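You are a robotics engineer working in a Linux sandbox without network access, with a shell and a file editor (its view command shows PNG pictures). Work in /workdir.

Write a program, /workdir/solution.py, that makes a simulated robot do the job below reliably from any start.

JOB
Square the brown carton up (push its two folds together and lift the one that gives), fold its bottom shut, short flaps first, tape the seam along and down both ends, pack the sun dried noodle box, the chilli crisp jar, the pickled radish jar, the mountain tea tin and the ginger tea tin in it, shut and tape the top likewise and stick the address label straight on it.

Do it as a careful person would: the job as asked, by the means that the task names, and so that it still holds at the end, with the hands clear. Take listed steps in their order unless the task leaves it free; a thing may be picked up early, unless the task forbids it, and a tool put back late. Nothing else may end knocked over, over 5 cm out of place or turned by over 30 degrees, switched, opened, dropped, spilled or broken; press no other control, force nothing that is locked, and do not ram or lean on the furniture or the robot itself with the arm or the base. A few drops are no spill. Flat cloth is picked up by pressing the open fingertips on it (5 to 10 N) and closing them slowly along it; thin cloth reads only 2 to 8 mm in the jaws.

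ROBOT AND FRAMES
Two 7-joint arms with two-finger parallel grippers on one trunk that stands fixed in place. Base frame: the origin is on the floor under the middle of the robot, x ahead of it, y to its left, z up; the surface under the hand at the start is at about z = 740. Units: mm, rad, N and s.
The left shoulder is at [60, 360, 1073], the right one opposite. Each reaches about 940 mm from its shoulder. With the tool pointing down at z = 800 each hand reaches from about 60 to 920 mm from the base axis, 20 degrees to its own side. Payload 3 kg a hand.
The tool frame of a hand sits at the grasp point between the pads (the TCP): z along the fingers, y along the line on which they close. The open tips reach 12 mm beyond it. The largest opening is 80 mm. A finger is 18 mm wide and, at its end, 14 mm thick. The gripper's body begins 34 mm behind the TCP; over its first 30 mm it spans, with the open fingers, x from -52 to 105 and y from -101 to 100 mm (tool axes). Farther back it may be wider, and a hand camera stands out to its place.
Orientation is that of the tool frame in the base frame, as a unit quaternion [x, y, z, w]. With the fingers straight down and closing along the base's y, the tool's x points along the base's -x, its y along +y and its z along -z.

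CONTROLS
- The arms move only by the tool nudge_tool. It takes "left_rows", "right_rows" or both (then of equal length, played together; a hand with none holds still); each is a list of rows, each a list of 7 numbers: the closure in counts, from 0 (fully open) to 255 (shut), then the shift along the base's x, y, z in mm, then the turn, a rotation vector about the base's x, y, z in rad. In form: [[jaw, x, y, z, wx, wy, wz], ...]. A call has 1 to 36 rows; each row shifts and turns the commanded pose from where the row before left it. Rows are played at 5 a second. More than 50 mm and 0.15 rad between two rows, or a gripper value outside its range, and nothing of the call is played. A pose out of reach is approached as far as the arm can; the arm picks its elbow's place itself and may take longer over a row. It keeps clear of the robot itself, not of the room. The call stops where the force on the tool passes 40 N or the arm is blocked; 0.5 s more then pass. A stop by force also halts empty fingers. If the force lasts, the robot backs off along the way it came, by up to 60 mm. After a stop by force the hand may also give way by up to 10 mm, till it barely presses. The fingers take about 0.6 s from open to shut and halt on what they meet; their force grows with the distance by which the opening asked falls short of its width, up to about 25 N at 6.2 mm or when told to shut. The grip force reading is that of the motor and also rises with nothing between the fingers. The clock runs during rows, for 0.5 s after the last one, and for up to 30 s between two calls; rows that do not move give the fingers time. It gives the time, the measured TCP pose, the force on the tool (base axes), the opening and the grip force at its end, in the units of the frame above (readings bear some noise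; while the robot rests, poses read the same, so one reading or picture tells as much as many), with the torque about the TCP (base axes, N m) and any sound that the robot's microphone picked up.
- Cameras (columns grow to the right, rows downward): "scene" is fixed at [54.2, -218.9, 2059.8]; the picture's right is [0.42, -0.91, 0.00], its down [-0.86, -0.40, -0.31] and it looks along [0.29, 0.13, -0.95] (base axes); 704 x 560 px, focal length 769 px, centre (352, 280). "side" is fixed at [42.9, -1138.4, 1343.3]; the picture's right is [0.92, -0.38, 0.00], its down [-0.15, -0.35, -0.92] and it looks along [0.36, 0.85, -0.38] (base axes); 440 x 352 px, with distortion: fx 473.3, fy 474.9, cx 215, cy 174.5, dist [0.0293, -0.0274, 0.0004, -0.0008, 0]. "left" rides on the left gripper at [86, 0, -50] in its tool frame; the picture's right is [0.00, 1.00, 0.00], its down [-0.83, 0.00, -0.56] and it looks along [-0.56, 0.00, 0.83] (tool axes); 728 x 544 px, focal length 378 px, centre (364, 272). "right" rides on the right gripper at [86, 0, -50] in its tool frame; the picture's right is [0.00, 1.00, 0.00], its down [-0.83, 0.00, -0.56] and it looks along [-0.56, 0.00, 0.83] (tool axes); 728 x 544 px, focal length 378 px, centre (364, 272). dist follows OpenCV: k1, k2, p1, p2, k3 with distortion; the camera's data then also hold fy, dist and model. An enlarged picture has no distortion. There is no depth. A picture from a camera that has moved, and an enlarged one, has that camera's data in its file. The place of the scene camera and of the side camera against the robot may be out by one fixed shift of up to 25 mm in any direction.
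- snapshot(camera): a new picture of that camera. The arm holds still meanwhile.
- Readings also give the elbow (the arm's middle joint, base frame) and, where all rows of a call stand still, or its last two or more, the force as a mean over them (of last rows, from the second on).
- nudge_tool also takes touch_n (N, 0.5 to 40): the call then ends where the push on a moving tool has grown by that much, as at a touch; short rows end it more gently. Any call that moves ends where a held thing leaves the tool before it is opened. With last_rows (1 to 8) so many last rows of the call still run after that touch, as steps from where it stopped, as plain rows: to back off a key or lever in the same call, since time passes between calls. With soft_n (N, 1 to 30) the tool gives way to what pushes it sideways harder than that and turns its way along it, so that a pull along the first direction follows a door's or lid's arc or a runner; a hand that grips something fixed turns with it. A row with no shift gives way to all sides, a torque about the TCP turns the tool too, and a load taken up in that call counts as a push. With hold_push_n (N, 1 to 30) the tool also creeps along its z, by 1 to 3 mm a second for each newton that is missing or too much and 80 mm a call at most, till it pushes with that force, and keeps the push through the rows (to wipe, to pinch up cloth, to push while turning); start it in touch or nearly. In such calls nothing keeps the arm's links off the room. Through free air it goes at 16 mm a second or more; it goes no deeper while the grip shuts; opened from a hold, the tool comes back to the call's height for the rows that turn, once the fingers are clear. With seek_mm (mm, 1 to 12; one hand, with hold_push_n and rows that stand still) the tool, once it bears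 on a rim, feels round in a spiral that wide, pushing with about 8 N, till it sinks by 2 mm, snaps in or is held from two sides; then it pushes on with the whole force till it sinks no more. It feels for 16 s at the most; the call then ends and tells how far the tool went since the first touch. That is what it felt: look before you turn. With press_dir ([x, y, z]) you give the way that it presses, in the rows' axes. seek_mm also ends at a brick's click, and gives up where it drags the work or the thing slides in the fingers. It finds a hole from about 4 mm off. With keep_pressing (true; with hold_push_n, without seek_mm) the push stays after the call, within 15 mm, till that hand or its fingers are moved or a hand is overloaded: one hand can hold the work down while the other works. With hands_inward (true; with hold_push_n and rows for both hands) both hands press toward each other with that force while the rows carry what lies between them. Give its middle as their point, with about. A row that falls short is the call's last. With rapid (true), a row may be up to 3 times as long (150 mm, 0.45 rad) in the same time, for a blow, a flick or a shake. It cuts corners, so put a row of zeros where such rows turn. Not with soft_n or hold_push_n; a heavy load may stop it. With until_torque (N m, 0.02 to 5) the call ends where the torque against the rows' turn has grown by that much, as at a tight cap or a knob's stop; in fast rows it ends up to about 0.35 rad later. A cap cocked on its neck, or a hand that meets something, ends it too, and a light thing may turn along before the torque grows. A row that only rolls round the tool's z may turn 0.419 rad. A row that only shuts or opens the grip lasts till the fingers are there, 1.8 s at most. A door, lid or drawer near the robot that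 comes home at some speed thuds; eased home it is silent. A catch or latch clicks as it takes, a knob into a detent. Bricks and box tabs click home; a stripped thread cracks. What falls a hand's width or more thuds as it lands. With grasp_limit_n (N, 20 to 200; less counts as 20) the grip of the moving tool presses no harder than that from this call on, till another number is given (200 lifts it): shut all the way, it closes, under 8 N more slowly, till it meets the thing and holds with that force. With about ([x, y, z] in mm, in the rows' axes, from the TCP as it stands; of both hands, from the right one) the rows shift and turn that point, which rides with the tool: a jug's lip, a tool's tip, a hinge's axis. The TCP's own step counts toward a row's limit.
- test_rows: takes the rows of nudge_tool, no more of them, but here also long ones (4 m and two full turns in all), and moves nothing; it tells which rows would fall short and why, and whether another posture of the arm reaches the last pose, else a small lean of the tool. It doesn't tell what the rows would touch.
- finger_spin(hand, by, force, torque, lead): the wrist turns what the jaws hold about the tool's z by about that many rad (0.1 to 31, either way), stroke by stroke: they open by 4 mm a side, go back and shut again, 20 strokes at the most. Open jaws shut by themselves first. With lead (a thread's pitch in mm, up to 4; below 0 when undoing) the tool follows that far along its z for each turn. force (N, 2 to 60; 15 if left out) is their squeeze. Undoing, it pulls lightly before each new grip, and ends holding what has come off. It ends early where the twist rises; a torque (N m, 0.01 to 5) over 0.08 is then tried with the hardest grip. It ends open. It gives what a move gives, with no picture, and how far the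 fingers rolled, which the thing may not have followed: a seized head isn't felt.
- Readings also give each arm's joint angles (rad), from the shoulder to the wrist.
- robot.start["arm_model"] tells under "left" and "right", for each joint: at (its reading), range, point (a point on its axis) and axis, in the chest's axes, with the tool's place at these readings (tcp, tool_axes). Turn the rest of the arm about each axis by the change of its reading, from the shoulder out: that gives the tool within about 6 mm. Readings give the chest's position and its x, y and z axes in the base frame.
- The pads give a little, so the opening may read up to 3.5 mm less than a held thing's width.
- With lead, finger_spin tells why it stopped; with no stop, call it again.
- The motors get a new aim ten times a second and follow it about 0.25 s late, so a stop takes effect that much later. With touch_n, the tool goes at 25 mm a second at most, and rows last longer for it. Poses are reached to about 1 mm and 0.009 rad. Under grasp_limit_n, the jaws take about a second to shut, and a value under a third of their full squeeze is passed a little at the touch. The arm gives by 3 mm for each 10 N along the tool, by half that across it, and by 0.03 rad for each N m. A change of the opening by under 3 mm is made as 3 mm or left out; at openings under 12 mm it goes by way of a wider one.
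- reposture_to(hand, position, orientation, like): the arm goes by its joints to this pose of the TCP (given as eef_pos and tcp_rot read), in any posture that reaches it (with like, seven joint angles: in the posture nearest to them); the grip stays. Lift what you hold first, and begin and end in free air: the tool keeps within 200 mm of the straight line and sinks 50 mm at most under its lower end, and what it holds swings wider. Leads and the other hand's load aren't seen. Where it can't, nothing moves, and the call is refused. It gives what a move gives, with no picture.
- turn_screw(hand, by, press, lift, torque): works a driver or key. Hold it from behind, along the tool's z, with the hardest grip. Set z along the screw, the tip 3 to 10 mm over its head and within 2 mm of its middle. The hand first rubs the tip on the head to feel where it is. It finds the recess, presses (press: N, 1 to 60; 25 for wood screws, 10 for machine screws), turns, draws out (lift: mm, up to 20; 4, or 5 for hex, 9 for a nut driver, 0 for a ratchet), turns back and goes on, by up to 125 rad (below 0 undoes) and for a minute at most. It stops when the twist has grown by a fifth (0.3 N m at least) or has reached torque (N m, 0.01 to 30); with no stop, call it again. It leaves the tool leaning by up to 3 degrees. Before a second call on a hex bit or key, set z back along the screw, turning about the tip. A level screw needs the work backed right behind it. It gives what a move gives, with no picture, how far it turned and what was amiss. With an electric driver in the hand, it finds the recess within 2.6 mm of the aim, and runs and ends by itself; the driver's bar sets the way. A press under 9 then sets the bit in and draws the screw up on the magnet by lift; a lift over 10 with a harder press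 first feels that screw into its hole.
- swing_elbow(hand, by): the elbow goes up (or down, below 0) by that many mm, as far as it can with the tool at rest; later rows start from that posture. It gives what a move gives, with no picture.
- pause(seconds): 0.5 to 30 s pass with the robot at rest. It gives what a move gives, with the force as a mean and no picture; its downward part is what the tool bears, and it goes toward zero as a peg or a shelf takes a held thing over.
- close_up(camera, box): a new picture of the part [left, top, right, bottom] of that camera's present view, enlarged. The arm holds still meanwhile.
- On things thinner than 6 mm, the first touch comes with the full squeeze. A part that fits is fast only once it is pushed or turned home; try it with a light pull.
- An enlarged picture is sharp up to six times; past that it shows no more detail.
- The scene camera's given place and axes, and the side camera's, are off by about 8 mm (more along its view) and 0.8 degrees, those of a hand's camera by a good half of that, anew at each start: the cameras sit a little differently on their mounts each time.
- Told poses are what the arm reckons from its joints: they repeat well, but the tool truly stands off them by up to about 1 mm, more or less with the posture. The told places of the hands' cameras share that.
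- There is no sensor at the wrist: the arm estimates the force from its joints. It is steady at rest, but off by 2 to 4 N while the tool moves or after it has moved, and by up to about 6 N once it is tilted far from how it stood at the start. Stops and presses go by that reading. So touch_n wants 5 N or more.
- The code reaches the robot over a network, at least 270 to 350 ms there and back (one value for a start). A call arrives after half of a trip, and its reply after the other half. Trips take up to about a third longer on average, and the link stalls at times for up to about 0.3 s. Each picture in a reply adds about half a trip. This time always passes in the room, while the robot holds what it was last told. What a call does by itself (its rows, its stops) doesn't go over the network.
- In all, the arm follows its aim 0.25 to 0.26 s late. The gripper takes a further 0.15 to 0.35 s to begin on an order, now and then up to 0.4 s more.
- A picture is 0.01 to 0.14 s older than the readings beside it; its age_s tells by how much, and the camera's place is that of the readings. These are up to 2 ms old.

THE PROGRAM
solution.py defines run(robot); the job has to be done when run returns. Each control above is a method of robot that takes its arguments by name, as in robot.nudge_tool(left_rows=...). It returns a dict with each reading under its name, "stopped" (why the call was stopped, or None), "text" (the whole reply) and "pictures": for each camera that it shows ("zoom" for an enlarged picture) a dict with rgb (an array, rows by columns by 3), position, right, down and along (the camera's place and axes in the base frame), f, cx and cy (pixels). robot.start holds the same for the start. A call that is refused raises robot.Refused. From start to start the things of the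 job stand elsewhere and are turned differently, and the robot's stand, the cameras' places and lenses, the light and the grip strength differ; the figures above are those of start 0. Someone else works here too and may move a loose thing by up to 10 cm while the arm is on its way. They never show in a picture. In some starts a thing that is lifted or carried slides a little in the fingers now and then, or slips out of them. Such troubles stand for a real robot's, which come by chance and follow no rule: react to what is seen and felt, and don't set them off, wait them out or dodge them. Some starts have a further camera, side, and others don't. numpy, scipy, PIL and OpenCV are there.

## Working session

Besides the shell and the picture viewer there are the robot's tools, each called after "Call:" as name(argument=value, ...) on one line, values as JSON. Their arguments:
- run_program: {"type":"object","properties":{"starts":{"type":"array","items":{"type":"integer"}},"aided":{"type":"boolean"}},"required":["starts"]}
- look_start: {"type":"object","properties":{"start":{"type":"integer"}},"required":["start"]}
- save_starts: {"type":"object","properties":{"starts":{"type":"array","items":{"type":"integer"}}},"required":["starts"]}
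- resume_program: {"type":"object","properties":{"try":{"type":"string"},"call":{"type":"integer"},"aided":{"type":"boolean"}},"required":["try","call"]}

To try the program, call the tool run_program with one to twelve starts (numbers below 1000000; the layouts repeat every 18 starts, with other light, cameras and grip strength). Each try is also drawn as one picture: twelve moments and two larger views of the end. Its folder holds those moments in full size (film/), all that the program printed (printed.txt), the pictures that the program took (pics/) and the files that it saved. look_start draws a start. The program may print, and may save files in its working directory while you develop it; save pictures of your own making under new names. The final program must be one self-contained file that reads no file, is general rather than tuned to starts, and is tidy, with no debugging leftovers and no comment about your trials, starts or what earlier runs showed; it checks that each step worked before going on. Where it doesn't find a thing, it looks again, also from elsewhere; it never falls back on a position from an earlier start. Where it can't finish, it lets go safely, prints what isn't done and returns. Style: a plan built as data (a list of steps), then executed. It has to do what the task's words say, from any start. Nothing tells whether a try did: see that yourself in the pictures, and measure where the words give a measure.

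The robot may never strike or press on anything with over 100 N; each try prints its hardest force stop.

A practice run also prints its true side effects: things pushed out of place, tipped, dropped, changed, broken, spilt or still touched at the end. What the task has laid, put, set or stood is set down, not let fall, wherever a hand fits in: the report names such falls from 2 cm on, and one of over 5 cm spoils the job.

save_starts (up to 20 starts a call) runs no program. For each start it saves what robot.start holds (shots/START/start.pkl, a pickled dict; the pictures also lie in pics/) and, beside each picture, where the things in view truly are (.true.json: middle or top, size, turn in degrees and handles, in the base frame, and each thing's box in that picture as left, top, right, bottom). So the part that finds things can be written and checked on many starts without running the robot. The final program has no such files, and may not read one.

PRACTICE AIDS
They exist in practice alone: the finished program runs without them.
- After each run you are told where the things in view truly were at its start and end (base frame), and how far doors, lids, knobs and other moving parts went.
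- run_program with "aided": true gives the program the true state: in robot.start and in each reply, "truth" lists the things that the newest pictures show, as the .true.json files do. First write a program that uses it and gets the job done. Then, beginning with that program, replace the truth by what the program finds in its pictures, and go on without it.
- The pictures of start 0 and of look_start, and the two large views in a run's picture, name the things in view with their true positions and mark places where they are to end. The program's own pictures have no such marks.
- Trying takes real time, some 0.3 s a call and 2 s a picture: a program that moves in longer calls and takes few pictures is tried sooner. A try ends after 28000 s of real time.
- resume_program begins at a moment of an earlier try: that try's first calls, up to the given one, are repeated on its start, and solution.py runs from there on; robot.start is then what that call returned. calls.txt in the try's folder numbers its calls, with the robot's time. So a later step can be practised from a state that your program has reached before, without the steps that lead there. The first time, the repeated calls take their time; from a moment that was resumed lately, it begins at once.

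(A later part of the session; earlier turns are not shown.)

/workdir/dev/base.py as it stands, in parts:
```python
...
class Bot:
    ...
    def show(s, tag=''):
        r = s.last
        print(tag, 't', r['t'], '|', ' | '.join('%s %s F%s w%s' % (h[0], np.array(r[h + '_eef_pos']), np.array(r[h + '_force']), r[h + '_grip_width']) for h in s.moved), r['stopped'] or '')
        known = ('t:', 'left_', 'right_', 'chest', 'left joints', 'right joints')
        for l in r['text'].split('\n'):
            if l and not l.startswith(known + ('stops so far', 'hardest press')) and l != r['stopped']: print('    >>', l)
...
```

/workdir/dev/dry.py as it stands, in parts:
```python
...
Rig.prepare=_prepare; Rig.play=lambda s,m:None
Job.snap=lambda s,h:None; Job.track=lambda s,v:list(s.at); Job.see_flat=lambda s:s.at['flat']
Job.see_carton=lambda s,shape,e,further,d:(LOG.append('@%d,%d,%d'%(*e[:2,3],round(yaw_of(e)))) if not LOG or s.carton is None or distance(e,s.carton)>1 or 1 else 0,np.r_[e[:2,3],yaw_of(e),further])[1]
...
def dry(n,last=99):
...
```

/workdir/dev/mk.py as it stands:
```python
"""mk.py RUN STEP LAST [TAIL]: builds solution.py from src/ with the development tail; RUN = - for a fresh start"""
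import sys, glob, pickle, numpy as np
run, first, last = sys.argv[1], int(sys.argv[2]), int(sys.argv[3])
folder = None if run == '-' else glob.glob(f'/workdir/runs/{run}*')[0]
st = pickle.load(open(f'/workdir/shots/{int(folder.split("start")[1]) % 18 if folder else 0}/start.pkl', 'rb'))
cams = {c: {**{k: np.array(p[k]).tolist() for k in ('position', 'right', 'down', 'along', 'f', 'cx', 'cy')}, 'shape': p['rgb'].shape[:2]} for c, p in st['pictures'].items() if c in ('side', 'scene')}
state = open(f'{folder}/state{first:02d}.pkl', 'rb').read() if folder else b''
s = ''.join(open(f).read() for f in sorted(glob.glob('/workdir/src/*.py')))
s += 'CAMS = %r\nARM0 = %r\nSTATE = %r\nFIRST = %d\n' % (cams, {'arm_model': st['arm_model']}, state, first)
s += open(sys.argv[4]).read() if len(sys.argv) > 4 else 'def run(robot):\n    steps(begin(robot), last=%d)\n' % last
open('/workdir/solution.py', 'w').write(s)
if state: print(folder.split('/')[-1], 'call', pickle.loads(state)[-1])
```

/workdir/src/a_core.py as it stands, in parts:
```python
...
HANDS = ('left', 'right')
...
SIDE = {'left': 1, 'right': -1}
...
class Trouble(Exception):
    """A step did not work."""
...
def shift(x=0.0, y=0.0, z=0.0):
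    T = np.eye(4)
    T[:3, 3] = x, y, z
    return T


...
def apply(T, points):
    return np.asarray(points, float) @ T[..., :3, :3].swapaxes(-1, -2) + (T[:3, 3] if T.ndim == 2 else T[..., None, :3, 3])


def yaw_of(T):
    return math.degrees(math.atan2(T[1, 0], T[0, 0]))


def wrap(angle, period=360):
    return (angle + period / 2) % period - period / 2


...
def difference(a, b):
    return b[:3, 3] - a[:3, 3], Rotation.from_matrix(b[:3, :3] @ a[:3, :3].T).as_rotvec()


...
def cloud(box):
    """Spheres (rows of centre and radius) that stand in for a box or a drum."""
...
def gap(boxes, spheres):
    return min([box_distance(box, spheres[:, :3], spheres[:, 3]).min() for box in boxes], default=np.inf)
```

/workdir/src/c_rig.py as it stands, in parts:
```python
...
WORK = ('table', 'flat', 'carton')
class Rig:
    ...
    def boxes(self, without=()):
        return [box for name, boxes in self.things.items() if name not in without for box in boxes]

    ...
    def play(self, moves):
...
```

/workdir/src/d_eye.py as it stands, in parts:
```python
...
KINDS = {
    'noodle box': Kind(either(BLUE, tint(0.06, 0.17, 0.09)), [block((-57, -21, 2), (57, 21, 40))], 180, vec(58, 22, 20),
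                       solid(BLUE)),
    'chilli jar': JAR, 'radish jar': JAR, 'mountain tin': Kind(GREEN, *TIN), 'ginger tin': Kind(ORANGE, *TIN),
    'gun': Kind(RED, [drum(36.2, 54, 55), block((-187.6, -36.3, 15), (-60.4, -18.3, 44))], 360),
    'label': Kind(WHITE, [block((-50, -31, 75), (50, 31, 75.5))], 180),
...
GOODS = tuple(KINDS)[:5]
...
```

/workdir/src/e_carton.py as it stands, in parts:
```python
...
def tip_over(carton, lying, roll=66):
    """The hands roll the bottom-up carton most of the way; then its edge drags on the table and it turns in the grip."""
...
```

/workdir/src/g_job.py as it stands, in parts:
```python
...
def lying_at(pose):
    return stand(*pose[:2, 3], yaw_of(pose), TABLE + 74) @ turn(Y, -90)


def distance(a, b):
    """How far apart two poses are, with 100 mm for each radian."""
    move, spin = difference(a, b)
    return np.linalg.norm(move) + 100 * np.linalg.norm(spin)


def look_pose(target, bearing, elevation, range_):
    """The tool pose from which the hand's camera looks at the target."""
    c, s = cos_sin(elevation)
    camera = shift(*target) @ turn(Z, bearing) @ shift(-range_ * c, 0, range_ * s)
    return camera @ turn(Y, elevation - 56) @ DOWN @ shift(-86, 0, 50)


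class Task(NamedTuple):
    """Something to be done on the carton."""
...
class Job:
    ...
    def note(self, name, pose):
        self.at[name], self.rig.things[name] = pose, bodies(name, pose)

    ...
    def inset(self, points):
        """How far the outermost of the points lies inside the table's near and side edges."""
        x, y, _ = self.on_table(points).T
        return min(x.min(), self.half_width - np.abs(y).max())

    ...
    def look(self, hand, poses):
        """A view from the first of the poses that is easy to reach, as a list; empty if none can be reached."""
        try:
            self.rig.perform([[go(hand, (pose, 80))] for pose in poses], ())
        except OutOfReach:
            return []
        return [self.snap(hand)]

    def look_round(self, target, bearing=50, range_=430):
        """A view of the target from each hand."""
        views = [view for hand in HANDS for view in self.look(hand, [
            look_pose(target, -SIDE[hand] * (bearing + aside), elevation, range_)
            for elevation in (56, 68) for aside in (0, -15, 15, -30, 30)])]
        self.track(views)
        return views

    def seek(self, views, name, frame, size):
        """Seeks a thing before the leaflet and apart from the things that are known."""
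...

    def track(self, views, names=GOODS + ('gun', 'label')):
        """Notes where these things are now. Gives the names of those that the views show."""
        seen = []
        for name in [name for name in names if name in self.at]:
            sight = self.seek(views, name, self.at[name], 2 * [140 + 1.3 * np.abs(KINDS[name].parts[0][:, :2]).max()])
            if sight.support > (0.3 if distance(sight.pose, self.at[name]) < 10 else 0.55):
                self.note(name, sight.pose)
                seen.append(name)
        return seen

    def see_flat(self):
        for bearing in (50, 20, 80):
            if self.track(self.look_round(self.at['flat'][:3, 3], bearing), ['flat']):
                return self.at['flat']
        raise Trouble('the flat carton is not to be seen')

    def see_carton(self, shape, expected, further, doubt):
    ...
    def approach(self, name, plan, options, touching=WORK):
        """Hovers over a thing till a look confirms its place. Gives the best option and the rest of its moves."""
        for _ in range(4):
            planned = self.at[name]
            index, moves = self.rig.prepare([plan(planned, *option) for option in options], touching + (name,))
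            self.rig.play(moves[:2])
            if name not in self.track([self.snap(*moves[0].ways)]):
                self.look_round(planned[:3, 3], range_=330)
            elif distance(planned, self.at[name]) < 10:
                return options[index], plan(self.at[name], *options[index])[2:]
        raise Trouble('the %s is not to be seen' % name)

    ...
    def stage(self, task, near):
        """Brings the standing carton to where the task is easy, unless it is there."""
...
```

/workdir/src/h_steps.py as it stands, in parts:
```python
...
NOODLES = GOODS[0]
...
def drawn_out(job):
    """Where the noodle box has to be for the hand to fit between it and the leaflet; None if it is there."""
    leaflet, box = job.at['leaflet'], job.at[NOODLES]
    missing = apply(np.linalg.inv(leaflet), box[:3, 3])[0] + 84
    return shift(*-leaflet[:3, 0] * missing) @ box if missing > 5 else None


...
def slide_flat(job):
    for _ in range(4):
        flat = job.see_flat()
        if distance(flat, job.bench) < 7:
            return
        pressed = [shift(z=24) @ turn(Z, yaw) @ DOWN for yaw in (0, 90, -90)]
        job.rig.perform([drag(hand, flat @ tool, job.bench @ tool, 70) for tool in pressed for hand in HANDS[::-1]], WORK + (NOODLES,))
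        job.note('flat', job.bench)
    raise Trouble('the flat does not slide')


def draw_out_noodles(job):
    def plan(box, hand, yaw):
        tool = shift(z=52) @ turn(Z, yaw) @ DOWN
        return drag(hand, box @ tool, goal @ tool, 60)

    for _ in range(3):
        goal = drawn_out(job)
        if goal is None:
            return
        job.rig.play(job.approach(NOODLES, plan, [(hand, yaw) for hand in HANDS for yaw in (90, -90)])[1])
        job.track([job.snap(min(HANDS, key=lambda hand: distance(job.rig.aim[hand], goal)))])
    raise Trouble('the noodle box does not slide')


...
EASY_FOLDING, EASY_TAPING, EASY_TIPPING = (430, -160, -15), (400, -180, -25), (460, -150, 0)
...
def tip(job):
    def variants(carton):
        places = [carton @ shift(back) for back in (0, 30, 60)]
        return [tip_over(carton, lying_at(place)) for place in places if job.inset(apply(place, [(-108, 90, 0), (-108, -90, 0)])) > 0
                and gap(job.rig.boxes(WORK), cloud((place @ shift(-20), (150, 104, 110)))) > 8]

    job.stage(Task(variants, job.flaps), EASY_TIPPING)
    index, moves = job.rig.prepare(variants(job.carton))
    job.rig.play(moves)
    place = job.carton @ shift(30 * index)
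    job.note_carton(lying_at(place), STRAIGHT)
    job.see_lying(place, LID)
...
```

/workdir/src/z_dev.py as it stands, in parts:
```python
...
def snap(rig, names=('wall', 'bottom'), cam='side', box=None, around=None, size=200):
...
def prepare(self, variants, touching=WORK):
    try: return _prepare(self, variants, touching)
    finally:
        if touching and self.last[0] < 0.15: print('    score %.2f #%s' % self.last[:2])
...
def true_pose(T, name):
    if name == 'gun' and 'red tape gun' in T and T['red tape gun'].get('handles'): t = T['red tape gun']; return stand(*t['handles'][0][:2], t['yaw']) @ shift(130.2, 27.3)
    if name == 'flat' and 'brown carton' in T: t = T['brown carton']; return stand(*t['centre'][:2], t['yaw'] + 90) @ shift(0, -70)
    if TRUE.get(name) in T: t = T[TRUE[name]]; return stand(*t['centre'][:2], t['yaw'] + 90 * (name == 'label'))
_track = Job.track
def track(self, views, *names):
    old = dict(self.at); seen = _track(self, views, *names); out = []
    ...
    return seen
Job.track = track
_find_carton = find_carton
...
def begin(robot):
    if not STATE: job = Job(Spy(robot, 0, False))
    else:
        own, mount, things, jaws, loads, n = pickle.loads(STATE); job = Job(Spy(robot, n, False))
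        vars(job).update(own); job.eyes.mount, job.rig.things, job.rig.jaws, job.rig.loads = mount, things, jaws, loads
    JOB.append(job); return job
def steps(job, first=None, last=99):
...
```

```bash
cd /workdir; ls runs | tail -5; ls runs/089*; ls runs/088*; sed -n 55,104p runs/088*/calls.txt | cut -c1-150; tail -30 runs/089*/printed.txt
```

```text
086_start34
086_start35
087_start11
088_start11
089_start11
calls.txt
film
film.png
pics
printed.txt
solution.py
state03.pkl
state04.pkl
calls.txt
film
film.png
pics
printed.txt
solution.py
state02.pkl
state03.pkl
55 90.3 s reposture_to
56 91.3 s nudge_tool
57 91.7 s snapshot
58 99.1 s reposture_to
59 100.1 s nudge_tool
60 102.0 s nudge_tool
61 102.4 s snapshot
62 105.0 s nudge_tool
63 106.9 s nudge_tool
64 108.8 s nudge_tool
65 109.9 s nudge_tool
66 116.8 s nudge_tool
67 119.2 s nudge_tool
68 120.8 s nudge_tool
69 122.4 s nudge_tool
70 124.6 s nudge_tool
71 127.1 s reposture_to
72 130.3 s reposture_to
73 131.5 s nudge_tool
74 133.4 s nudge_tool
75 133.7 s snapshot
76 136.8 s nudge_tool
77 138.6 s nudge_tool
78 140.6 s nudge_tool
79 141.7 s nudge_tool
80 144.7 s nudge_tool
81 147.1 s nudge_tool
82 148.7 s nudge_tool
83 150.3 s nudge_tool
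84 152.5 s nudge_tool
85 155.1 s reposture_to
86 156.3 s reposture_to
87 158.7 s reposture_to
88 159.7 s nudge_tool
89 161.6 s nudge_tool
90 161.9 s snapshot
91 164.6 s nudge_tool
92 166.4 s nudge_tool
93 168.3 s nudge_tool
94 169.4 s nudge_tool
95 172.5 s nudge_tool
96 174.9 s nudge_tool
97 176.5 s nudge_tool
98 178.1 s nudge_tool
99 180.2 s nudge_tool
100 181.9 s reposture_to
101 183.5 s nudge_tool
102 183.9 s snapshot
103 186.6 s reposture_to
104 188.3 s reposture_to
== 3 slide the flat into place (call 99)
107 track: ginger tin moved 143
114 l [ 376 -121  764] F[0 2 8] w70
115 l [429 -81 764] F[ 1 -3  4] w70
127 track: gun moved 10; gun off -0 3 -5; chilli jar off 4 -3 0; ginger tin moved 10
127 track: flat moved 12
133 r [427 -88 764] F[ 0 -1  7] w70
134 r [430 -80 765] F[-1 -2  8] w70
148 track: gun moved 9; gun off -0 3 -10; chilli jar off 4 -3 0
== 4 draw the noodle box away from the leaflet (call 148)
155 track: gun (unseen) off -0 3 -10; chilli jar (unseen) off 4 -3 0
157 l [630 -46 792] F[ 1 -2  3] w60
158 l [592 -44 791] F[4 1 6] w60
161 track: gun (unseen) off -0 3 -10; noodle box moved 33; noodle box off -0 5 -0; chilli jar (unseen) off 4 -3 0
165 track: gun (unseen) off -0 3 -10; chilli jar (unseen) off 4 -3 0
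167 l [590 -44 792] F[-2  1  6] w60
168 l [590 -44 792] F[-3 -1  6] w60
171 track: gun (unseen) off -0 3 -10; noodle box off -0 6 0; chilli jar (unseen) off 4 -3 0
175 track: gun (unseen) off -0 3 -10; chilli jar (unseen) off 4 -3 0
177 l [590 -44 792] F[-3  1  7] w60
178 l [590 -44 792] F[-2 -1  7] w60
181 track: gun (unseen) off -0 3 -10; noodle box off -0 6 -0; chilli jar (unseen) off 4 -3 0
TROUBLE the noodle box does not slide
182 SNAP 
```

```bash
cd /workdir; cat runs/088*/printed.txt | head -40; sed -n 1,12p runs/089*/calls.txt | cut -c1-150; sed -n 55,104p runs/089*/calls.txt | cut -c1-100 | head -60
```

```text
== 2 put the goods aside (call 57)
== 3 slide the flat into place (call 99)
113 l [ 376 -121  764] F[2 0 0] w70 stopped in row 6 (left hand): the force on the tool passed its limit at 40 N (the readings are from after the stop); the commanded pose is now the mea
TROUBLE stopped in row 6 (left hand): the force on the tool passed its limit at 40 N (the readings are from after the stop); the commanded pose is now the measured one
114 SNAP 
1 1.1 s nudge_tool
2 3.8 s reposture_to
3 5.2 s reposture_to
4 7.1 s reposture_to
5 8.2 s nudge_tool
6 8.6 s snapshot
7 10.9 s reposture_to
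8 13.0 s reposture_to
9 14.0 s nudge_tool
10 14.4 s snapshot
11 16.7 s reposture_to
12 17.7 s nudge_tool
55 90.3 s reposture_to
56 91.3 s nudge_tool
57 91.7 s snapshot
58 99.1 s reposture_to
59 100.1 s nudge_tool
60 102.0 s nudge_tool
61 102.4 s snapshot
62 105.0 s nudge_tool
63 106.9 s nudge_tool
64 108.8 s nudge_tool
65 109.9 s nudge_tool
66 111.4 s nudge_tool
67 113.9 s nudge_tool
68 115.4 s nudge_tool
69 117.1 s nudge_tool
70 119.1 s nudge_tool
71 123.4 s reposture_to
72 126.0 s reposture_to
73 127.1 s nudge_tool
74 129.1 s nudge_tool
75 129.4 s snapshot
76 131.8 s nudge_tool
77 133.6 s nudge_tool
78 135.5 s nudge_tool
79 136.6 s nudge_tool
80 139.6 s nudge_tool
81 142.1 s nudge_tool
82 143.6 s nudge_tool
83 145.3 s nudge_tool
84 147.3 s nudge_tool
85 149.9 s reposture_to
86 151.1 s reposture_to
87 153.6 s reposture_to
88 154.6 s nudge_tool
89 156.5 s nudge_tool
90 156.8 s snapshot
91 159.5 s nudge_tool
92 161.3 s nudge_tool
93 163.3 s nudge_tool
94 164.3 s nudge_tool
95 167.4 s nudge_tool
96 170.2 s nudge_tool
97 171.8 s nudge_tool
98 173.4 s nudge_tool
99 175.5 s nudge_tool
100 177.4 s reposture_to
101 178.9 s nudge_tool
102 179.3 s snapshot
103 182.0 s reposture_to
104 183.7 s reposture_to
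```

```bash
cd /workdir; python3 - <<'E'
import re
def sub(f,a,b):
    s=open(f).read(); assert s.count(a)==1,(f,a,s.count(a)); open(f,'w').write(s.replace(a,b))
sub('src/g_job.py','''    def look_round(self, target, bearing=50, range_=430):
        """A view of the target from each hand."""
        views = [view for hand in HANDS for view in self.look(hand, [
            look_pose(target, -SIDE[hand] * (bearing + aside), elevation, range_)
            for elevation in (56, 68) for aside in (0, -15, 15, -30, 30)])]
        self.track(views)
        return views
''','''    def look_round(self, target, bearing=50, range_=430):
        """A view of the target from each hand. Things that have been moved meanwhile are noted."""
        views = [view for hand in HANDS for view in self.look(hand, [
            look_pose(target, -SIDE[hand] * (bearing + aside), elevation, range_)
            for elevation in (56, 68) for aside in (0, -15, 15, -30, 30)])]
        for name in [name for name in GOODS + ('gun', 'label') if name in self.at]:
            self.track(views, name, 15)
        return views
''')
sub('src/g_job.py','''    def track(self, views, names=GOODS + ('gun', 'label')):
        """Notes where these things are now. Gives the names of those that the views show."""
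        seen = []
        for name in [name for name in names if name in self.at]:
            sight = self.seek(views, name, self.at[name], 2 * [140 + 1.3 * np.abs(KINDS[name].parts[0][:, :2]).max()])
            if sight.support > (0.3 if distance(sight.pose, self.at[name]) < 10 else 0.55):
                self.note(name, sight.pose)
                seen.append(name)
        return seen

    def see_flat(self):
        for bearing in (50, 20, 80):
            if self.track(self.look_round(self.at['flat'][:3, 3], bearing), ['flat']):
                return self.at['flat']
        raise Trouble('the flat carton is not to be seen')
''','''    def track(self, views, name, least=0):
        """Notes where the thing is now, if that is at least so far from its last place. False if it isn't seen."""
        sight = self.seek(views, name, self.at[name], 2 * [140 + 1.3 * np.abs(KINDS[name].parts[0][:, :2]).max()])
        moved = np.linalg.norm(difference(sight.pose, self.at[name])[0])
        seen = sight.support > (0.3 if moved < 10 else 0.55)
        if seen and moved >= least:
            self.note(name, sight.pose)
        return seen

    def see(self, name):
        """Looks at a thing from both hands, and from elsewhere till they show it."""
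        views = []
        for bearing in (50, 20, 80):
            views += self.look_round(self.at[name][:3, 3], bearing, 430 if name in ('flat', 'gun') else 330)
            if self.track(views[-2:], name) or self.track(views, name):
                return self.at[name]
        raise Trouble('the %s is not to be seen' % name)
''')
sub('src/g_job.py','''            if name not in self.track([self.snap(*moves[0].ways)]):
                self.look_round(planned[:3, 3], range_=330)
''','''            if not self.track([self.snap(*moves[0].ways)], name):
                self.see(name)
''')
s=open('src/h_steps.py').read().replace("job.see_flat()","job.see('flat')"); open('src/h_steps.py','w').write(s)
sub('src/h_steps.py','''box[:3, 3])[0] + 84
    return shift(*-leaflet[:3, 0] * missing) @ box if missing > 5 else None''','''box[:3, 3])[0] + 87
    return shift(*-leaflet[:3, 0] * missing) @ box if missing > 9 else None''')
sub('src/h_steps.py','''        job.track([job.snap(min(HANDS, key=lambda hand: distance(job.rig.aim[hand], goal)))])
''','''        job.note(NOODLES, goal)
        job.see(NOODLES)
''')
sub('src/h_steps.py','''    def variants(carton):
        places = [carton @ shift(back) for back in (0, 30, 60)]
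        return [tip_over(carton, lying_at(place)) for place in places if job.inset(apply(place, [(-108, 90, 0), (-108, -90, 0)])) > 0
                and gap(job.rig.boxes(WORK), cloud((place @ shift(-20), (150, 104, 110)))) > 8]

    job.stage(Task(variants, job.flaps), EASY_TIPPING)
    index, moves = job.rig.prepare(variants(job.carton))
    job.rig.play(moves)
    place = job.carton @ shift(30 * index)
''','''    def places(carton):
        return [place for place in (carton @ shift(back) for back in (0, 30, 60))
                if job.inset(apply(place, [(-108, 90, 0), (-108, -90, 0)])) > 0
                and gap(job.rig.boxes(WORK), cloud((place @ shift(-20), (150, 104, 110)))) > 8]

    def variants(carton):
        return [tip_over(carton, lying_at(place)) for place in places(carton)]

    job.stage(Task(variants, job.flaps), EASY_TIPPING)
    index, moves = job.rig.prepare(variants(job.carton))
    job.rig.play(moves)
    place = places(job.carton)[index]
''')
sub('src/z_dev.py',open('src/z_dev.py').read().split("_track = Job.track\n")[1].split("Job.track = track")[0],'''def track(self, views, name, least=0):
    old = self.at[name]; seen = _track(self, views, name, least); out = []
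    P = true_pose(self.rig.robot.T, name)
    if seen and distance(old, self.at[name]) > 8: out.append('%s moved %.0f' % (name, distance(old, self.at[name])))
    if not seen and not least: out.append('%s unseen' % name)
    if P is not None:
        d = np.linalg.inv(P) @ self.at[name]; a = wrap(yaw_of(d), KINDS[name].period) * (KINDS[name].period > 10)
        if np.hypot(*d[:2, 3]) > (12 if least else 3) or abs(a) > (15 if least else 3): out.append('%s%s off %.0f %.0f %.0f' % (name, '' if seen else ' (unseen)', *d[:2, 3], a))
    if out: print('%3d track:' % self.rig.robot.n, '; '.join(out))
    return seen
''')
sub('dev/dry.py',"Job.track=lambda s,v:list(s.at); Job.see_flat=lambda s:s.at['flat']","Job.track=lambda s,v,n,l=0:True; Job.see=lambda s,n:s.at[n]")
E
export OMP_NUM_THREADS=1; time timeout 570 python3 dev/dry.py 99 11 0
```

```text
11: choose_ [170.0, 25.0] (15s)|clear_g 0.41 0.36 0.46|slide_f 0.60|draw_ou 0.53|clear_g 0.25|square 0.17 @432,-92,0|stand_b 0.49 @440,-160,-15|fold_sh 0.62 0.62 @440,-160,-15|fold_lo 0.30 @440,-160,-15|tape 0.21 @420,-210,0 0.31 0.13 0.31 @420,-210,0 (44s)|tip 0.23 @420,-110,15 0.23 @420,-110,15|stand_u 0.56 @440,-135,0 (16s)|spread_ 0.29 0.25 @440,-135,0|pack 0.27|pack 0.28|pack 0.28|pack 0.28|pack 0.46|fold_sh @440,-135,0 0.27 0.12 @440,-135,0|fold_lo 0.36 @440,-135,0|tape 0.17 @400,-160,0 0.46 0.19 0.47 @400,-160,0 (20s)
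0: choose_ [170.0, 55.0] (12s)|clear_g 0.51 0.44 0.57|slide_f 0.61|draw_ou 0.22|clear_g 0.28|square 0.17 @431,-115,0|stand_b 0.51 @440,-160,-15|fold_sh 0.62 0.62 @440,-160,-15|fold_lo 0.30 @440,-160,-15|tape 0.21 @420,-210,0 0.26 0.13 0.26 @420,-210,0 (44s)|tip 0.23 @420,-135,15 0.20 @420,-135,15|stand_u 0.38 @440,-135,0 (16s)|spread_ 0.29 0.25 @440,-135,0|pack 0.30|pack 0.38|pack 0.22|pack 0.53|pack 0.46|fold_sh @440,-135,0 0.27 0.05 @440,-135,0|fold_lo 0.36 @440,-135,0|tape 0.25 @440,-210,0 0.26 0.19 0.26 @440,-210,0 (16s)
real	2m4.984s
user	3m53.329s
sys	0m3.859s
```

```bash
cd /workdir; export OMP_NUM_THREADS=1; nohup python3 dev/dry.py 99 1 2 3 4 5 6 7 8 9 10 12 13 14 17 > /tmp/dry1.txt 2>&1 &
cd /workdir; python3 dev/mk.py - 0 9
```

```text
(no output)
```

Call:
run_program(starts=[11], aided=true)

```text
start 11: the program crashed; ended at 517 s after 256 calls; force stops 0; side effects: none; picture: runs/090_start11/film.png
truly, at the start (base frame, mm): brown carton middle [378.0, -52.0, 742.0], turned -90.0 degrees; sun dried noodle box middle [630.0, -45.0, 760.0], turned -90.0 degrees; brown carton inside top [336.0, -52.0, 813.0], turned -90.0 degrees; chilli crisp jar middle [311.0, 208.0, 772.0], turned -33.0 degrees; pickled radish jar middle [332.0, 110.0, 772.0], turned 99.0 degrees; mountain tea tin middle [460.0, 184.0, 774.0], turned -88.0 degrees; ginger tea tin middle [518.0, 116.0, 774.0], turned -79.0 degrees; address label middle [625.0, 143.0, 815.0], turned -86.0 degrees; carton leaflet middle [774.0, -150.0, 873.0], turned -90.0 degrees; brown carton back top flap middle [462.0, -192.0, 751.0], turned to 0.0 degrees (shut 90.0, open 0.0); red tape gun middle [500.0, -369.0, 769.0], turned 7.0 degrees; brown carton right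 top flap middle [458.0, -222.0, 744.0], turned to -0.0 degrees (shut 90.0, open 0.0); brown carton front top flap middle [461.0, -52.0, 742.0], turned to 0.0 degrees (shut 90.0, open 0.0); brown carton left top flap middle [457.0, -22.0, 748.0], turned to 0.0 degrees (shut 90.0, open 0.0); brown carton back wall middle [378.0, -192.0, 751.0], turned to 178.0 degrees (shut 90.0, open 0.0); brown carton right wall middle [378.0, -222.0, 744.0], turned to 2.0 degrees (shut 90.0, open 0.0)
truly, at the end (base frame, mm): brown carton middle [431.0, -32.0, 742.0], turned -89.0 degrees; sun dried noodle box middle [373.0, 166.0, 760.0], turned -90.0 degrees; brown carton inside top [389.0, -32.0, 813.0], turned -89.0 degrees; chilli crisp jar middle [303.0, 217.0, 772.0], turned -33.0 degrees; pickled radish jar middle [294.0, 127.0, 772.0], turned 99.0 degrees; mountain tea tin middle [485.0, 217.0, 774.0], turned -90.0 degrees; ginger tea tin middle [552.0, 208.0, 774.0], turned -90.0 degrees; address label middle [625.0, 143.0, 815.0], turned -86.0 degrees; brown carton back bottom flap middle [349.0, -171.0, 770.0], turned to 0.0 degrees (shut 90.0, open 0.0); brown carton back wall middle [433.0, -169.0, 770.0], turned to 170.0 degrees (shut 90.0, open 0.0); brown carton right bottom flap middle [353.0, -202.0, 754.0], turned to -0.0 degrees (shut 90.0, open 0.0); brown carton right wall middle [433.0, -201.0, 754.0], turned to 10.0 degrees (shut 90.0, open 0.0); brown carton back top flap middle [517.0, -168.0, 770.0], turned to 0.0 degrees (shut 90.0, open 0.0); brown carton right top flap middle [513.0, -200.0, 754.0], turned to -0.0 degrees (shut 90.0, open 0.0); brown carton left bottom flap middle [350.0, -1.0, 758.0], turned to 0.0 degrees (shut 90.0, open 0.0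); brown carton front bottom flap middle [347.0, -33.0, 742.0], turned to 0.0 degrees (shut 90.0, open 0.0)
truly, parts that move: brown carton back top flap turns from 90 (shut) to 0 (open) degrees: 0 at the start, 0 to 0 on the way, 0 at the end; brown carton right top flap turns from 90 (shut) to 0 (open) degrees: -0 at the start, -0 to -0 on the way, -0 at the end; brown carton front top flap turns from 90 (shut) to 0 (open) degrees: 0 at the start, 0 to 0 on the way, 0 at the end; brown carton left top flap turns from 90 (shut) to 0 (open) degrees: 0 at the start, 0 to 0 on the way, 0 at the end; brown carton back wall turns from 90 (shut) to 0 (open) degrees: 178 at the start, 143.5 to 178 on the way, 170 at the end; brown carton right wall turns from 90 (shut) to 0 (open) degrees: 2 at the start, 2 to 36.5 on the way, 10 at the end; brown carton back bottom flap turns from 90 (shut) to 0 (open) degrees: 0 at the start, 0 to 0 on the way, 0 at the end; brown carton right bottom flap turns from 90 (shut) to 0 (open) degrees: -0 at the start, -0 to -0 on the way, -0 at the end
== 0 look over the table (call 0)
== 1 choose a place for squaring up (call 58)
== 2 put the goods aside (call 58)
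== 3 slide the flat into place (call 122)
153 track: flat moved 9
== 4 draw the noodle box away from the leaflet (call 174)
== 5 put the noodle box aside (call 197)
== 6 square the carton up (call 213)
    score 0.14 #0
256 carton [429.7 -81.8   0.1] -> [ 433.6 -151.8    1.1   21.2] s0.35 true [ 432.  -100.5  756. ] 1.0 {'back bottom': 0, 'back top': 0, 'back': 170, 'front bottom': 0, 'front top': 0, 'left bottom': 0, 'left top': 0, 'left': 10, 'right bottom': 0, 'right top': 0, 'right': 10}
Traceback (most recent call last):
  File "solution.py", line 1666, in run
    steps(begin(robot), last=9)
    ~~~~~^^^^^^^^^^^^^^^^^^^^^^
  File "solution.py", line 1656, in steps
    try: step(job, *args)
         ~~~~^^^^^^^^^^^^
  File "solution.py", line 1427, in square
    if abs(job.see_lying(flat, 118)) > 12:
           ~~~~~~~~~~~~~^^^^^^^^^^^
  File "solution.py", line 1174, in see_lying
    *place, skew = self.see_carton(lying_parts(length), expected, [0], [30])
                   ~~~~~~~~~~~~~~~^^^^^^^^^^^^^^^^^^^^^^^^^^^^^^^^^^^^^^^^^^
  File "solution.py", line 1167, in see_carton
    sight = find_carton(self.eyes, views, shape, guess, np.r_[30, 30, 15, doubt])
  File "solution.py", line 1637, in find_carton
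    if KEEP: pickle.dump((eyes.mount, [v.raw for v in views], guess, s, T), open('see%03d.pkl' % spy.n, 'wb'))
             ~~~~~~~~~~~^^^^^^^^^^^^^^^^^^^^^^^^^^^^^^^^^^^^^^^^^^^^^^^^^^^^^^^^^^^^^^^^^^^^^^^^^^^^^^^^^^^^^^
_pickle.PicklingError: Can't pickle <class '<run_path>.Sight'>: import of module '<run_path>' failed
```

View /workdir/runs/090_start11/film.png

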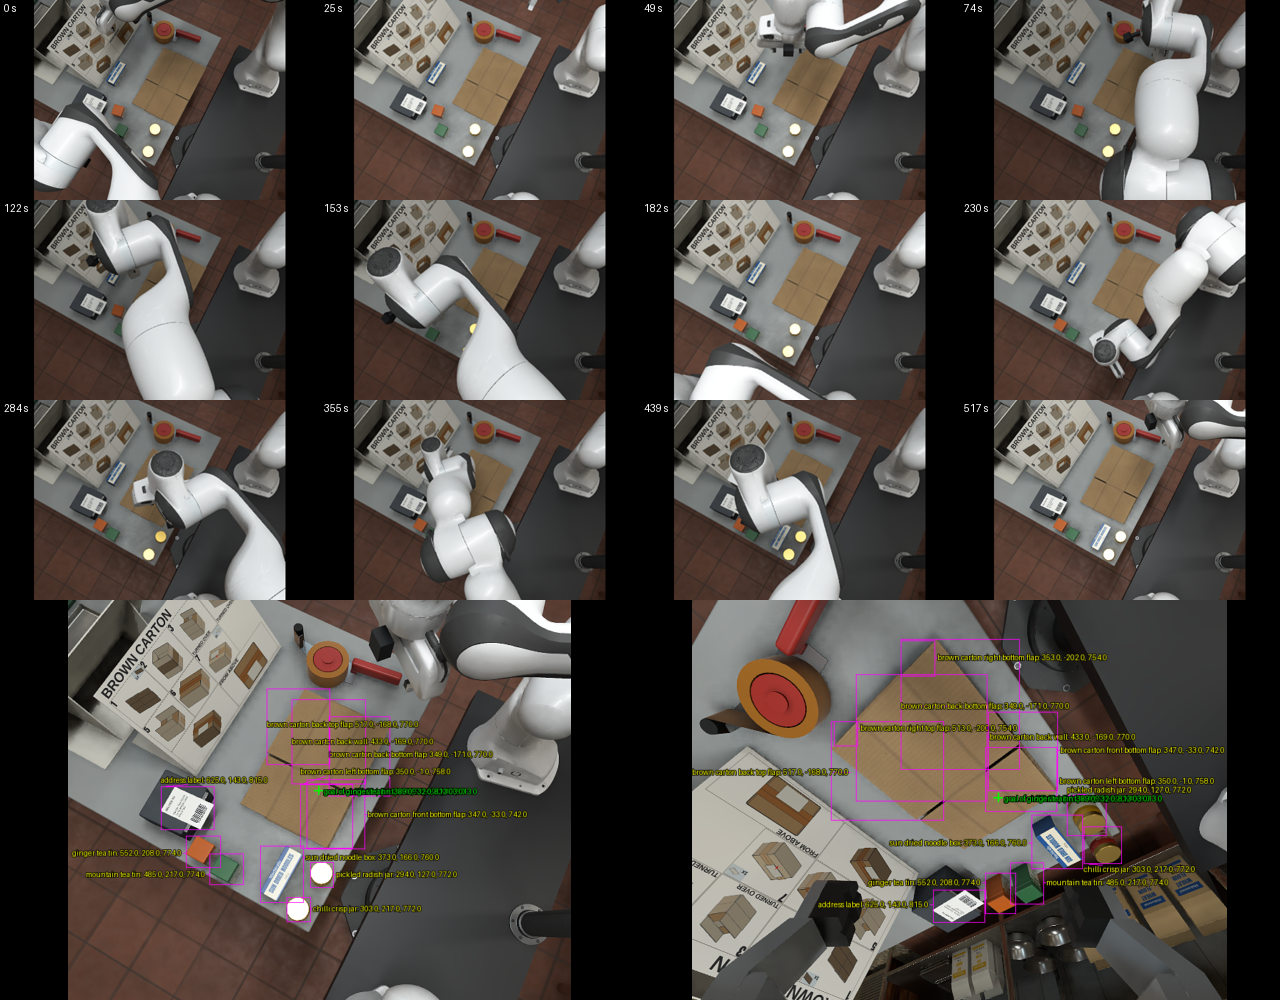

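```bash
cd /workdir; sed -n 213,256p runs/090*/calls.txt | tr '\n' ';'; grep -n "square" -l runs/*/solution.py | tail -30 | tr '\n' ' '
```

```text
213 413.9 s nudge_tool;214 416.3 s reposture_to;215 417.9 s nudge_tool;216 418.2 s snapshot;217 421.0 s reposture_to;218 422.3 s reposture_to;219 424.6 s reposture_to;220 425.8 s reposture_to;221 426.9 s nudge_tool;222 427.2 s snapshot;223 431.2 s reposture_to;224 432.4 s reposture_to;225 434.9 s reposture_to;226 436.5 s reposture_to;227 438.8 s reposture_to;228 441.0 s reposture_to;229 442.4 s reposture_to;230 443.4 s nudge_tool;231 445.5 s nudge_tool;232 447.6 s nudge_tool;233 450.7 s nudge_tool;234 458.4 s nudge_tool;235 461.4 s nudge_tool;236 465.4 s nudge_tool;237 471.5 s nudge_tool;238 473.2 s nudge_tool;239 474.8 s nudge_tool;240 478.1 s nudge_tool;241 484.3 s nudge_tool;242 491.2 s pause;243 496.2 s nudge_tool;244 497.9 s nudge_tool;245 499.7 s nudge_tool;246 501.2 s nudge_tool;247 503.5 s reposture_to;248 505.7 s reposture_to;249 507.1 s reposture_to;250 508.7 s nudge_tool;251 509.0 s snapshot;252 511.9 s reposture_to;253 513.0 s reposture_to;254 515.2 s reposture_to;255 516.7 s nudge_tool;256 517.1 s snapshot;runs/016_start11/solution.py runs/019_start11/solution.py runs/087_start11/solution.py runs/088_start11/solution.py runs/089_start11/solution.py runs/090_start11/solution.py 
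```

```bash
cd /workdir; sed -i 's/guess, s, T), open/guess, tuple(s), T), open/' src/z_dev.py
cat >> src/z_dev.py <<'E'
def watch(job, names=('wall',), cam='side', around=None, size=220, only=None):
    """a picture after each move"""
    rig = job.rig; rig.robot.loud = True; plain = rig.nudge; count = [0]
    def nudge(move):
        try: return plain(move)
        finally:
            low = min(rig.aim[h][2, 3] for h in move.ways) < 1000
            if low and (only is None or count[0] in only): snap(rig, names, cam, around=around, size=size)
            count[0] += low
    rig.nudge = nudge
E
cat > /tmp/t.py <<'E'
def run(robot):
    job = begin(robot); watch(job, around=(430,-100,800), size=260); steps(job, last=6)
E
python3 dev/mk.py 090 6 6 /tmp/t.py; cat dev/sq.py | head -40
```

```text
090_start11 call 213
def square(b, O, yaw, snap=True):
    """O: flat centre on the table"""
    F = rot(Z, yaw)
    W = lambda p, R: (O + F @ p, F @ R)
    def stage(a, pre):
        c, s = cs(a)
        shift = min(100, 0.9 * 200 * (cs(2)[0] - c))
        C = V(0, -170 + shift, 4); A = C + V(0, 140 + 200 * c, 200 * s)
        RL = fzx(-Z, -Y)
        d = np.interp(a, [2, 60], [9, 14])
        L = at(A + V(0, 4 * s - pre, -d), RL, [8, 0, 12])
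        RR = fzx(-Z, -Y)
        p = at(C + V(0, 0, -2), RR, [-8, 0, 12])[0]
        n = V(0, -s, c)
        need = max([4 * s] + [(4 - (p + RR @ V(*o) - C) @ n) / s for o in ((-52, 0, -42), (-52, 0, -80)) if a > 30])
        return W(*L), W(p + Y * (pre - need), RR)
    def run1(lst, **kw):
        w = [stage(*e) for e in lst]
        b.path(left=[e[0] for e in w], right=[e[1] for e in w], **kw)
    L, R = stage(2, -6)
    b.path(left=[(L[0] + 150 * Z, L[1], 120), (L[0] + 15 * Z, L[1])], right=[(R[0] + 150 * Z, R[1], 120), (R[0] + 15 * Z, R[1])])
    run1([(2, -6)], step=5)
    run1([(2, 9.5)], step=2)
    run1([(a, np.interp(a, [2, 5, 11, 20], [9.5, 9.5, 4.5, 2.5])) for a in np.arange(2.7, 20, .7)])
    if snap: b.snap('side', ('left wall', 'inside'), box=[60, 130, 320, 340])
    for a0, a1 in ((20, 45), (45, 60), (60, 75), (75, 90)):
        run1([(a, 2.) for a in np.linspace(a0, a1, 11)[1:]], tag=str(a1))
        if snap: b.snap('side', ('left wall', 'inside'), box=[60, 130, 320, 340])
    run1([(90, -5)], step=2)
    run1([(90, -25)], step=5)
    if snap: b.snap('side', ('left wall', 'inside'), box=[60, 130, 320, 340])
```

Call:
resume_program(try="090_start11", call=213, aided=true)

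```text
start 11: the program ran to its end; ended at 558 s after 75 calls; force stops 0; side effects: none; picture: runs/091_start11/film.png
truly, at the start (base frame, mm): brown carton middle [378.0, -52.0, 742.0], turned -90.0 degrees; sun dried noodle box middle [630.0, -45.0, 760.0], turned -90.0 degrees; brown carton inside top [336.0, -52.0, 813.0], turned -90.0 degrees; chilli crisp jar middle [311.0, 208.0, 772.0], turned -33.0 degrees; pickled radish jar middle [332.0, 110.0, 772.0], turned 99.0 degrees; mountain tea tin middle [460.0, 184.0, 774.0], turned -88.0 degrees; ginger tea tin middle [518.0, 116.0, 774.0], turned -79.0 degrees; address label middle [625.0, 143.0, 815.0], turned -86.0 degrees; carton leaflet middle [774.0, -150.0, 873.0], turned -90.0 degrees; brown carton back top flap middle [462.0, -192.0, 751.0], turned to 0.0 degrees (shut 90.0, open 0.0); red tape gun middle [500.0, -369.0, 769.0], turned 7.0 degrees; brown carton right top flap middle [458.0, -222.0, 744.0], turned to -0.0 degrees (shut 90.0, open 0.0); brown carton front top flap middle [461.0, -52.0, 742.0], turned to 0.0 degrees (shut 90.0, open 0.0); brown carton left top flap middle [457.0, -22.0, 748.0], turned to 0.0 degrees (shut 90.0, open 0.0); brown carton back wall middle [378.0, -192.0, 751.0], turned to 178.0 degrees (shut 90.0, open 0.0); brown carton right wall middle [378.0, -222.0, 744.0], turned to 2.0 degrees (shut 90.0, open 0.0)
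truly, at the end (base frame, mm): brown carton middle [430.0, -31.0, 742.0], turned -90.0 degrees; sun dried noodle box middle [373.0, 166.0, 760.0], turned -90.0 degrees; brown carton inside top [388.0, -32.0, 813.0], turned -90.0 degrees; chilli crisp jar middle [303.0, 217.0, 772.0], turned -33.0 degrees; pickled radish jar middle [294.0, 127.0, 772.0], turned 99.0 degrees; mountain tea tin middle [485.0, 217.0, 774.0], turned -90.0 degrees; ginger tea tin middle [552.0, 208.0, 774.0], turned -90.0 degrees; address label middle [625.0, 143.0, 815.0], turned -86.0 degrees; brown carton back bottom flap middle [347.0, -170.0, 771.0], turned to 0.0 degrees (shut 90.0, open 0.0); brown carton back wall middle [430.0, -169.0, 771.0], turned to 169.6 degrees (shut 90.0, open 0.0); brown carton right bottom flap middle [351.0, -201.0, 754.0], turned to -0.0 degrees (shut 90.0, open 0.0); brown carton right wall middle [431.0, -201.0, 754.0], turned to 10.4 degrees (shut 90.0, open 0.0); brown carton back top flap middle [514.0, -169.0, 771.0], turned to 0.0 degrees (shut 90.0, open 0.0); red tape gun middle [500.0, -369.0, 769.0], turned 7.0 degrees; brown carton right top flap middle [511.0, -200.0, 754.0], turned to -0.0 degrees (shut 90.0, open 0.0)
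truly, parts that move: brown carton back top flap turns from 90 (shut) to 0 (open) degrees: 0 at the start, 0 to 0 on the way, 0 at the end; brown carton right top flap turns from 90 (shut) to 0 (open) degrees: -0 at the start, -0 to -0 on the way, -0 at the end; brown carton front top flap turns from 90 (shut) to 0 (open) degrees: 0 at the start, 0 to 0 on the way, 0 at the end; brown carton left top flap turns from 90 (shut) to 0 (open) degrees: 0 at the start, 0 to 0 on the way, 0 at the end; brown carton back wall turns from 90 (shut) to 0 (open) degrees: 178 at the start, 143.8 to 178 on the way, 169.6 at the end; brown carton right wall turns from 90 (shut) to 0 (open) degrees: 2 at the start, 2 to 36.2 on the way, 10.4 at the end; brown carton back bottom flap turns from 90 (shut) to 0 (open) degrees: 0 at the start, 0 to 0 on the way, 0 at the end; brown carton right bottom flap turns from 90 (shut) to 0 (open) degrees: -0 at the start, -0 to -0 on the way, -0 at the end
0; right wall 10
256 r [ 430 -223  957] F[1 1 1] w64
257 SNAP back wall 170; left wall 10; right wall 10
258 l [ 429   92 1089] F[ 1  0 -1] w0
259 r [ 430 -223 1090] F[1 2 0] w64
260 r [ 330 -480 1120] F[0 1 1] w64 [-0.1 -0.9 -0.2  2.7 -0.2  1.3 -0.2]
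261 l [ 348   43 1127] F[1 0 0] w0 [ 0.8 -0.4  0.   2.4  0.1  1.2 -0.2]
262 l [ 330   36 1136] F[ 0 -1  0] w0 [ 0.8 -0.4  0.1  2.3  0.   1.2 -0. ]
263 l [ 330   36 1136] F[ 0 -1 -2] w80
265 l [ 345  461 1124] F[-1 -3 -2] w80 [-0.1 -0.9 -0.2  2.7 -0.2  1.3 -0.2]
266 l [ 330  480 1120] F[ 2 -1 -1] w80 [-0.1 -0.9 -0.2  2.7 -0.2  1.3 -0.2]
267 r [ 330 -200 1136] F[0 0 1] w64 [-0.1 -0.9  0.5  2.6  0.3  1.4 -0.7]
268 r [ 331 -200 1137] F[0 1 1] w80
269 carton [429.6 -82.    0.1] -> [ 431.4 -151.6    0.5   20.5] s0.35 true [ 430.  -100.   756.5] 0.0 {'back bottom': 0, 'back top': 0, 'back': 170, 'front bottom': 0, 'front top': 0, 'left bottom': 0, 'left top': 0, 'left': 10, 'right bottom': 0, 'right top': 0, 'right': 10}
270 r [ 330 -481 1120] F[1 0 1] w80 [-0.1 -0.9 -0.2  2.7 -0.2  1.3 -0.2]
271 l [ 329   90 1193] F[ 0 -1 -2] w80 [ 0.  -0.7  0.6  2.3  0.3  1.4  0.1]
272 l [ 264   -4 1178] F[1 0 1] w80 [ 0.  -0.7  0.8  2.2  0.5  1.5  0.2]
273 l [ 264   -6 1177] F[ 2  0 -1] w80
275 l [ 361  412 1156] F[ 1  0 -1] w80 [-0.1 -0.8 -0.   2.6 -0.1  1.4 -0.2]
276 l [ 330  480 1120] F[ 0 -1  0] w80 [-0.1 -0.9 -0.2  2.7 -0.2  1.3 -0.2]
277 r [ 264 -159 1178] F[ 0 -1  0] w80 [ 0.  -1.   0.5  2.5  0.4  1.6 -0.1]
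278 r [ 264 -159 1178] F[ 0 -1  0] w80
279 carton [429.6 -82.    0.1] -> [ 431.4 -131.4    1.5   67.4] s0.26 true [ 430.  -100.   756.5] 0.0 {'back bottom': 0, 'back top': 0, 'back': 170, 'front bottom': 0, 'front top': 0, 'left bottom': 0, 'left top': 0, 'left': 10, 'right bottom': 0, 'right top': 0, 'right': 10}
280 r [ 330 -480 1120] F[1 1 1] w80 [-0.1 -0.9 -0.2  2.7 -0.2  1.3 -0.2]
281 l [ 382   94 1178] F[ 1 -2 -1] w80 [ 0.7 -0.5  0.   2.3  0.   1.3 -0.6]
282 l [ 383   94 1178] F[ 2 -2  0] w80
284 l [ 329  480 1120] F[ 0 -1 -2] w80 [-0.1 -0.9 -0.2  2.7 -0.2  1.3 -0.2]
285 r [ 382 -258 1178] F[-1 -1  1] w80 [ 0.1 -0.7  0.1  2.4  0.1  1.4 -1.1]
286 r [ 383 -259 1178] F[-1 -1  0] w80
287 carton [429.6 -82.    0.1] -> [ 432.  -152.     0.8   18. ] s0.19 true [ 430.  -100.   756.5] 0.0 {'back bottom': 0, 'back top': 0, 'back': 170, 'front bottom': 0, 'front top': 0, 'left bottom': 0, 'left top': 0, 'left': 10, 'right bottom': 0, 'right top': 0, 'right': 10}
TROUBLE the carton is not to be seen as it should be
288 SNAP
```

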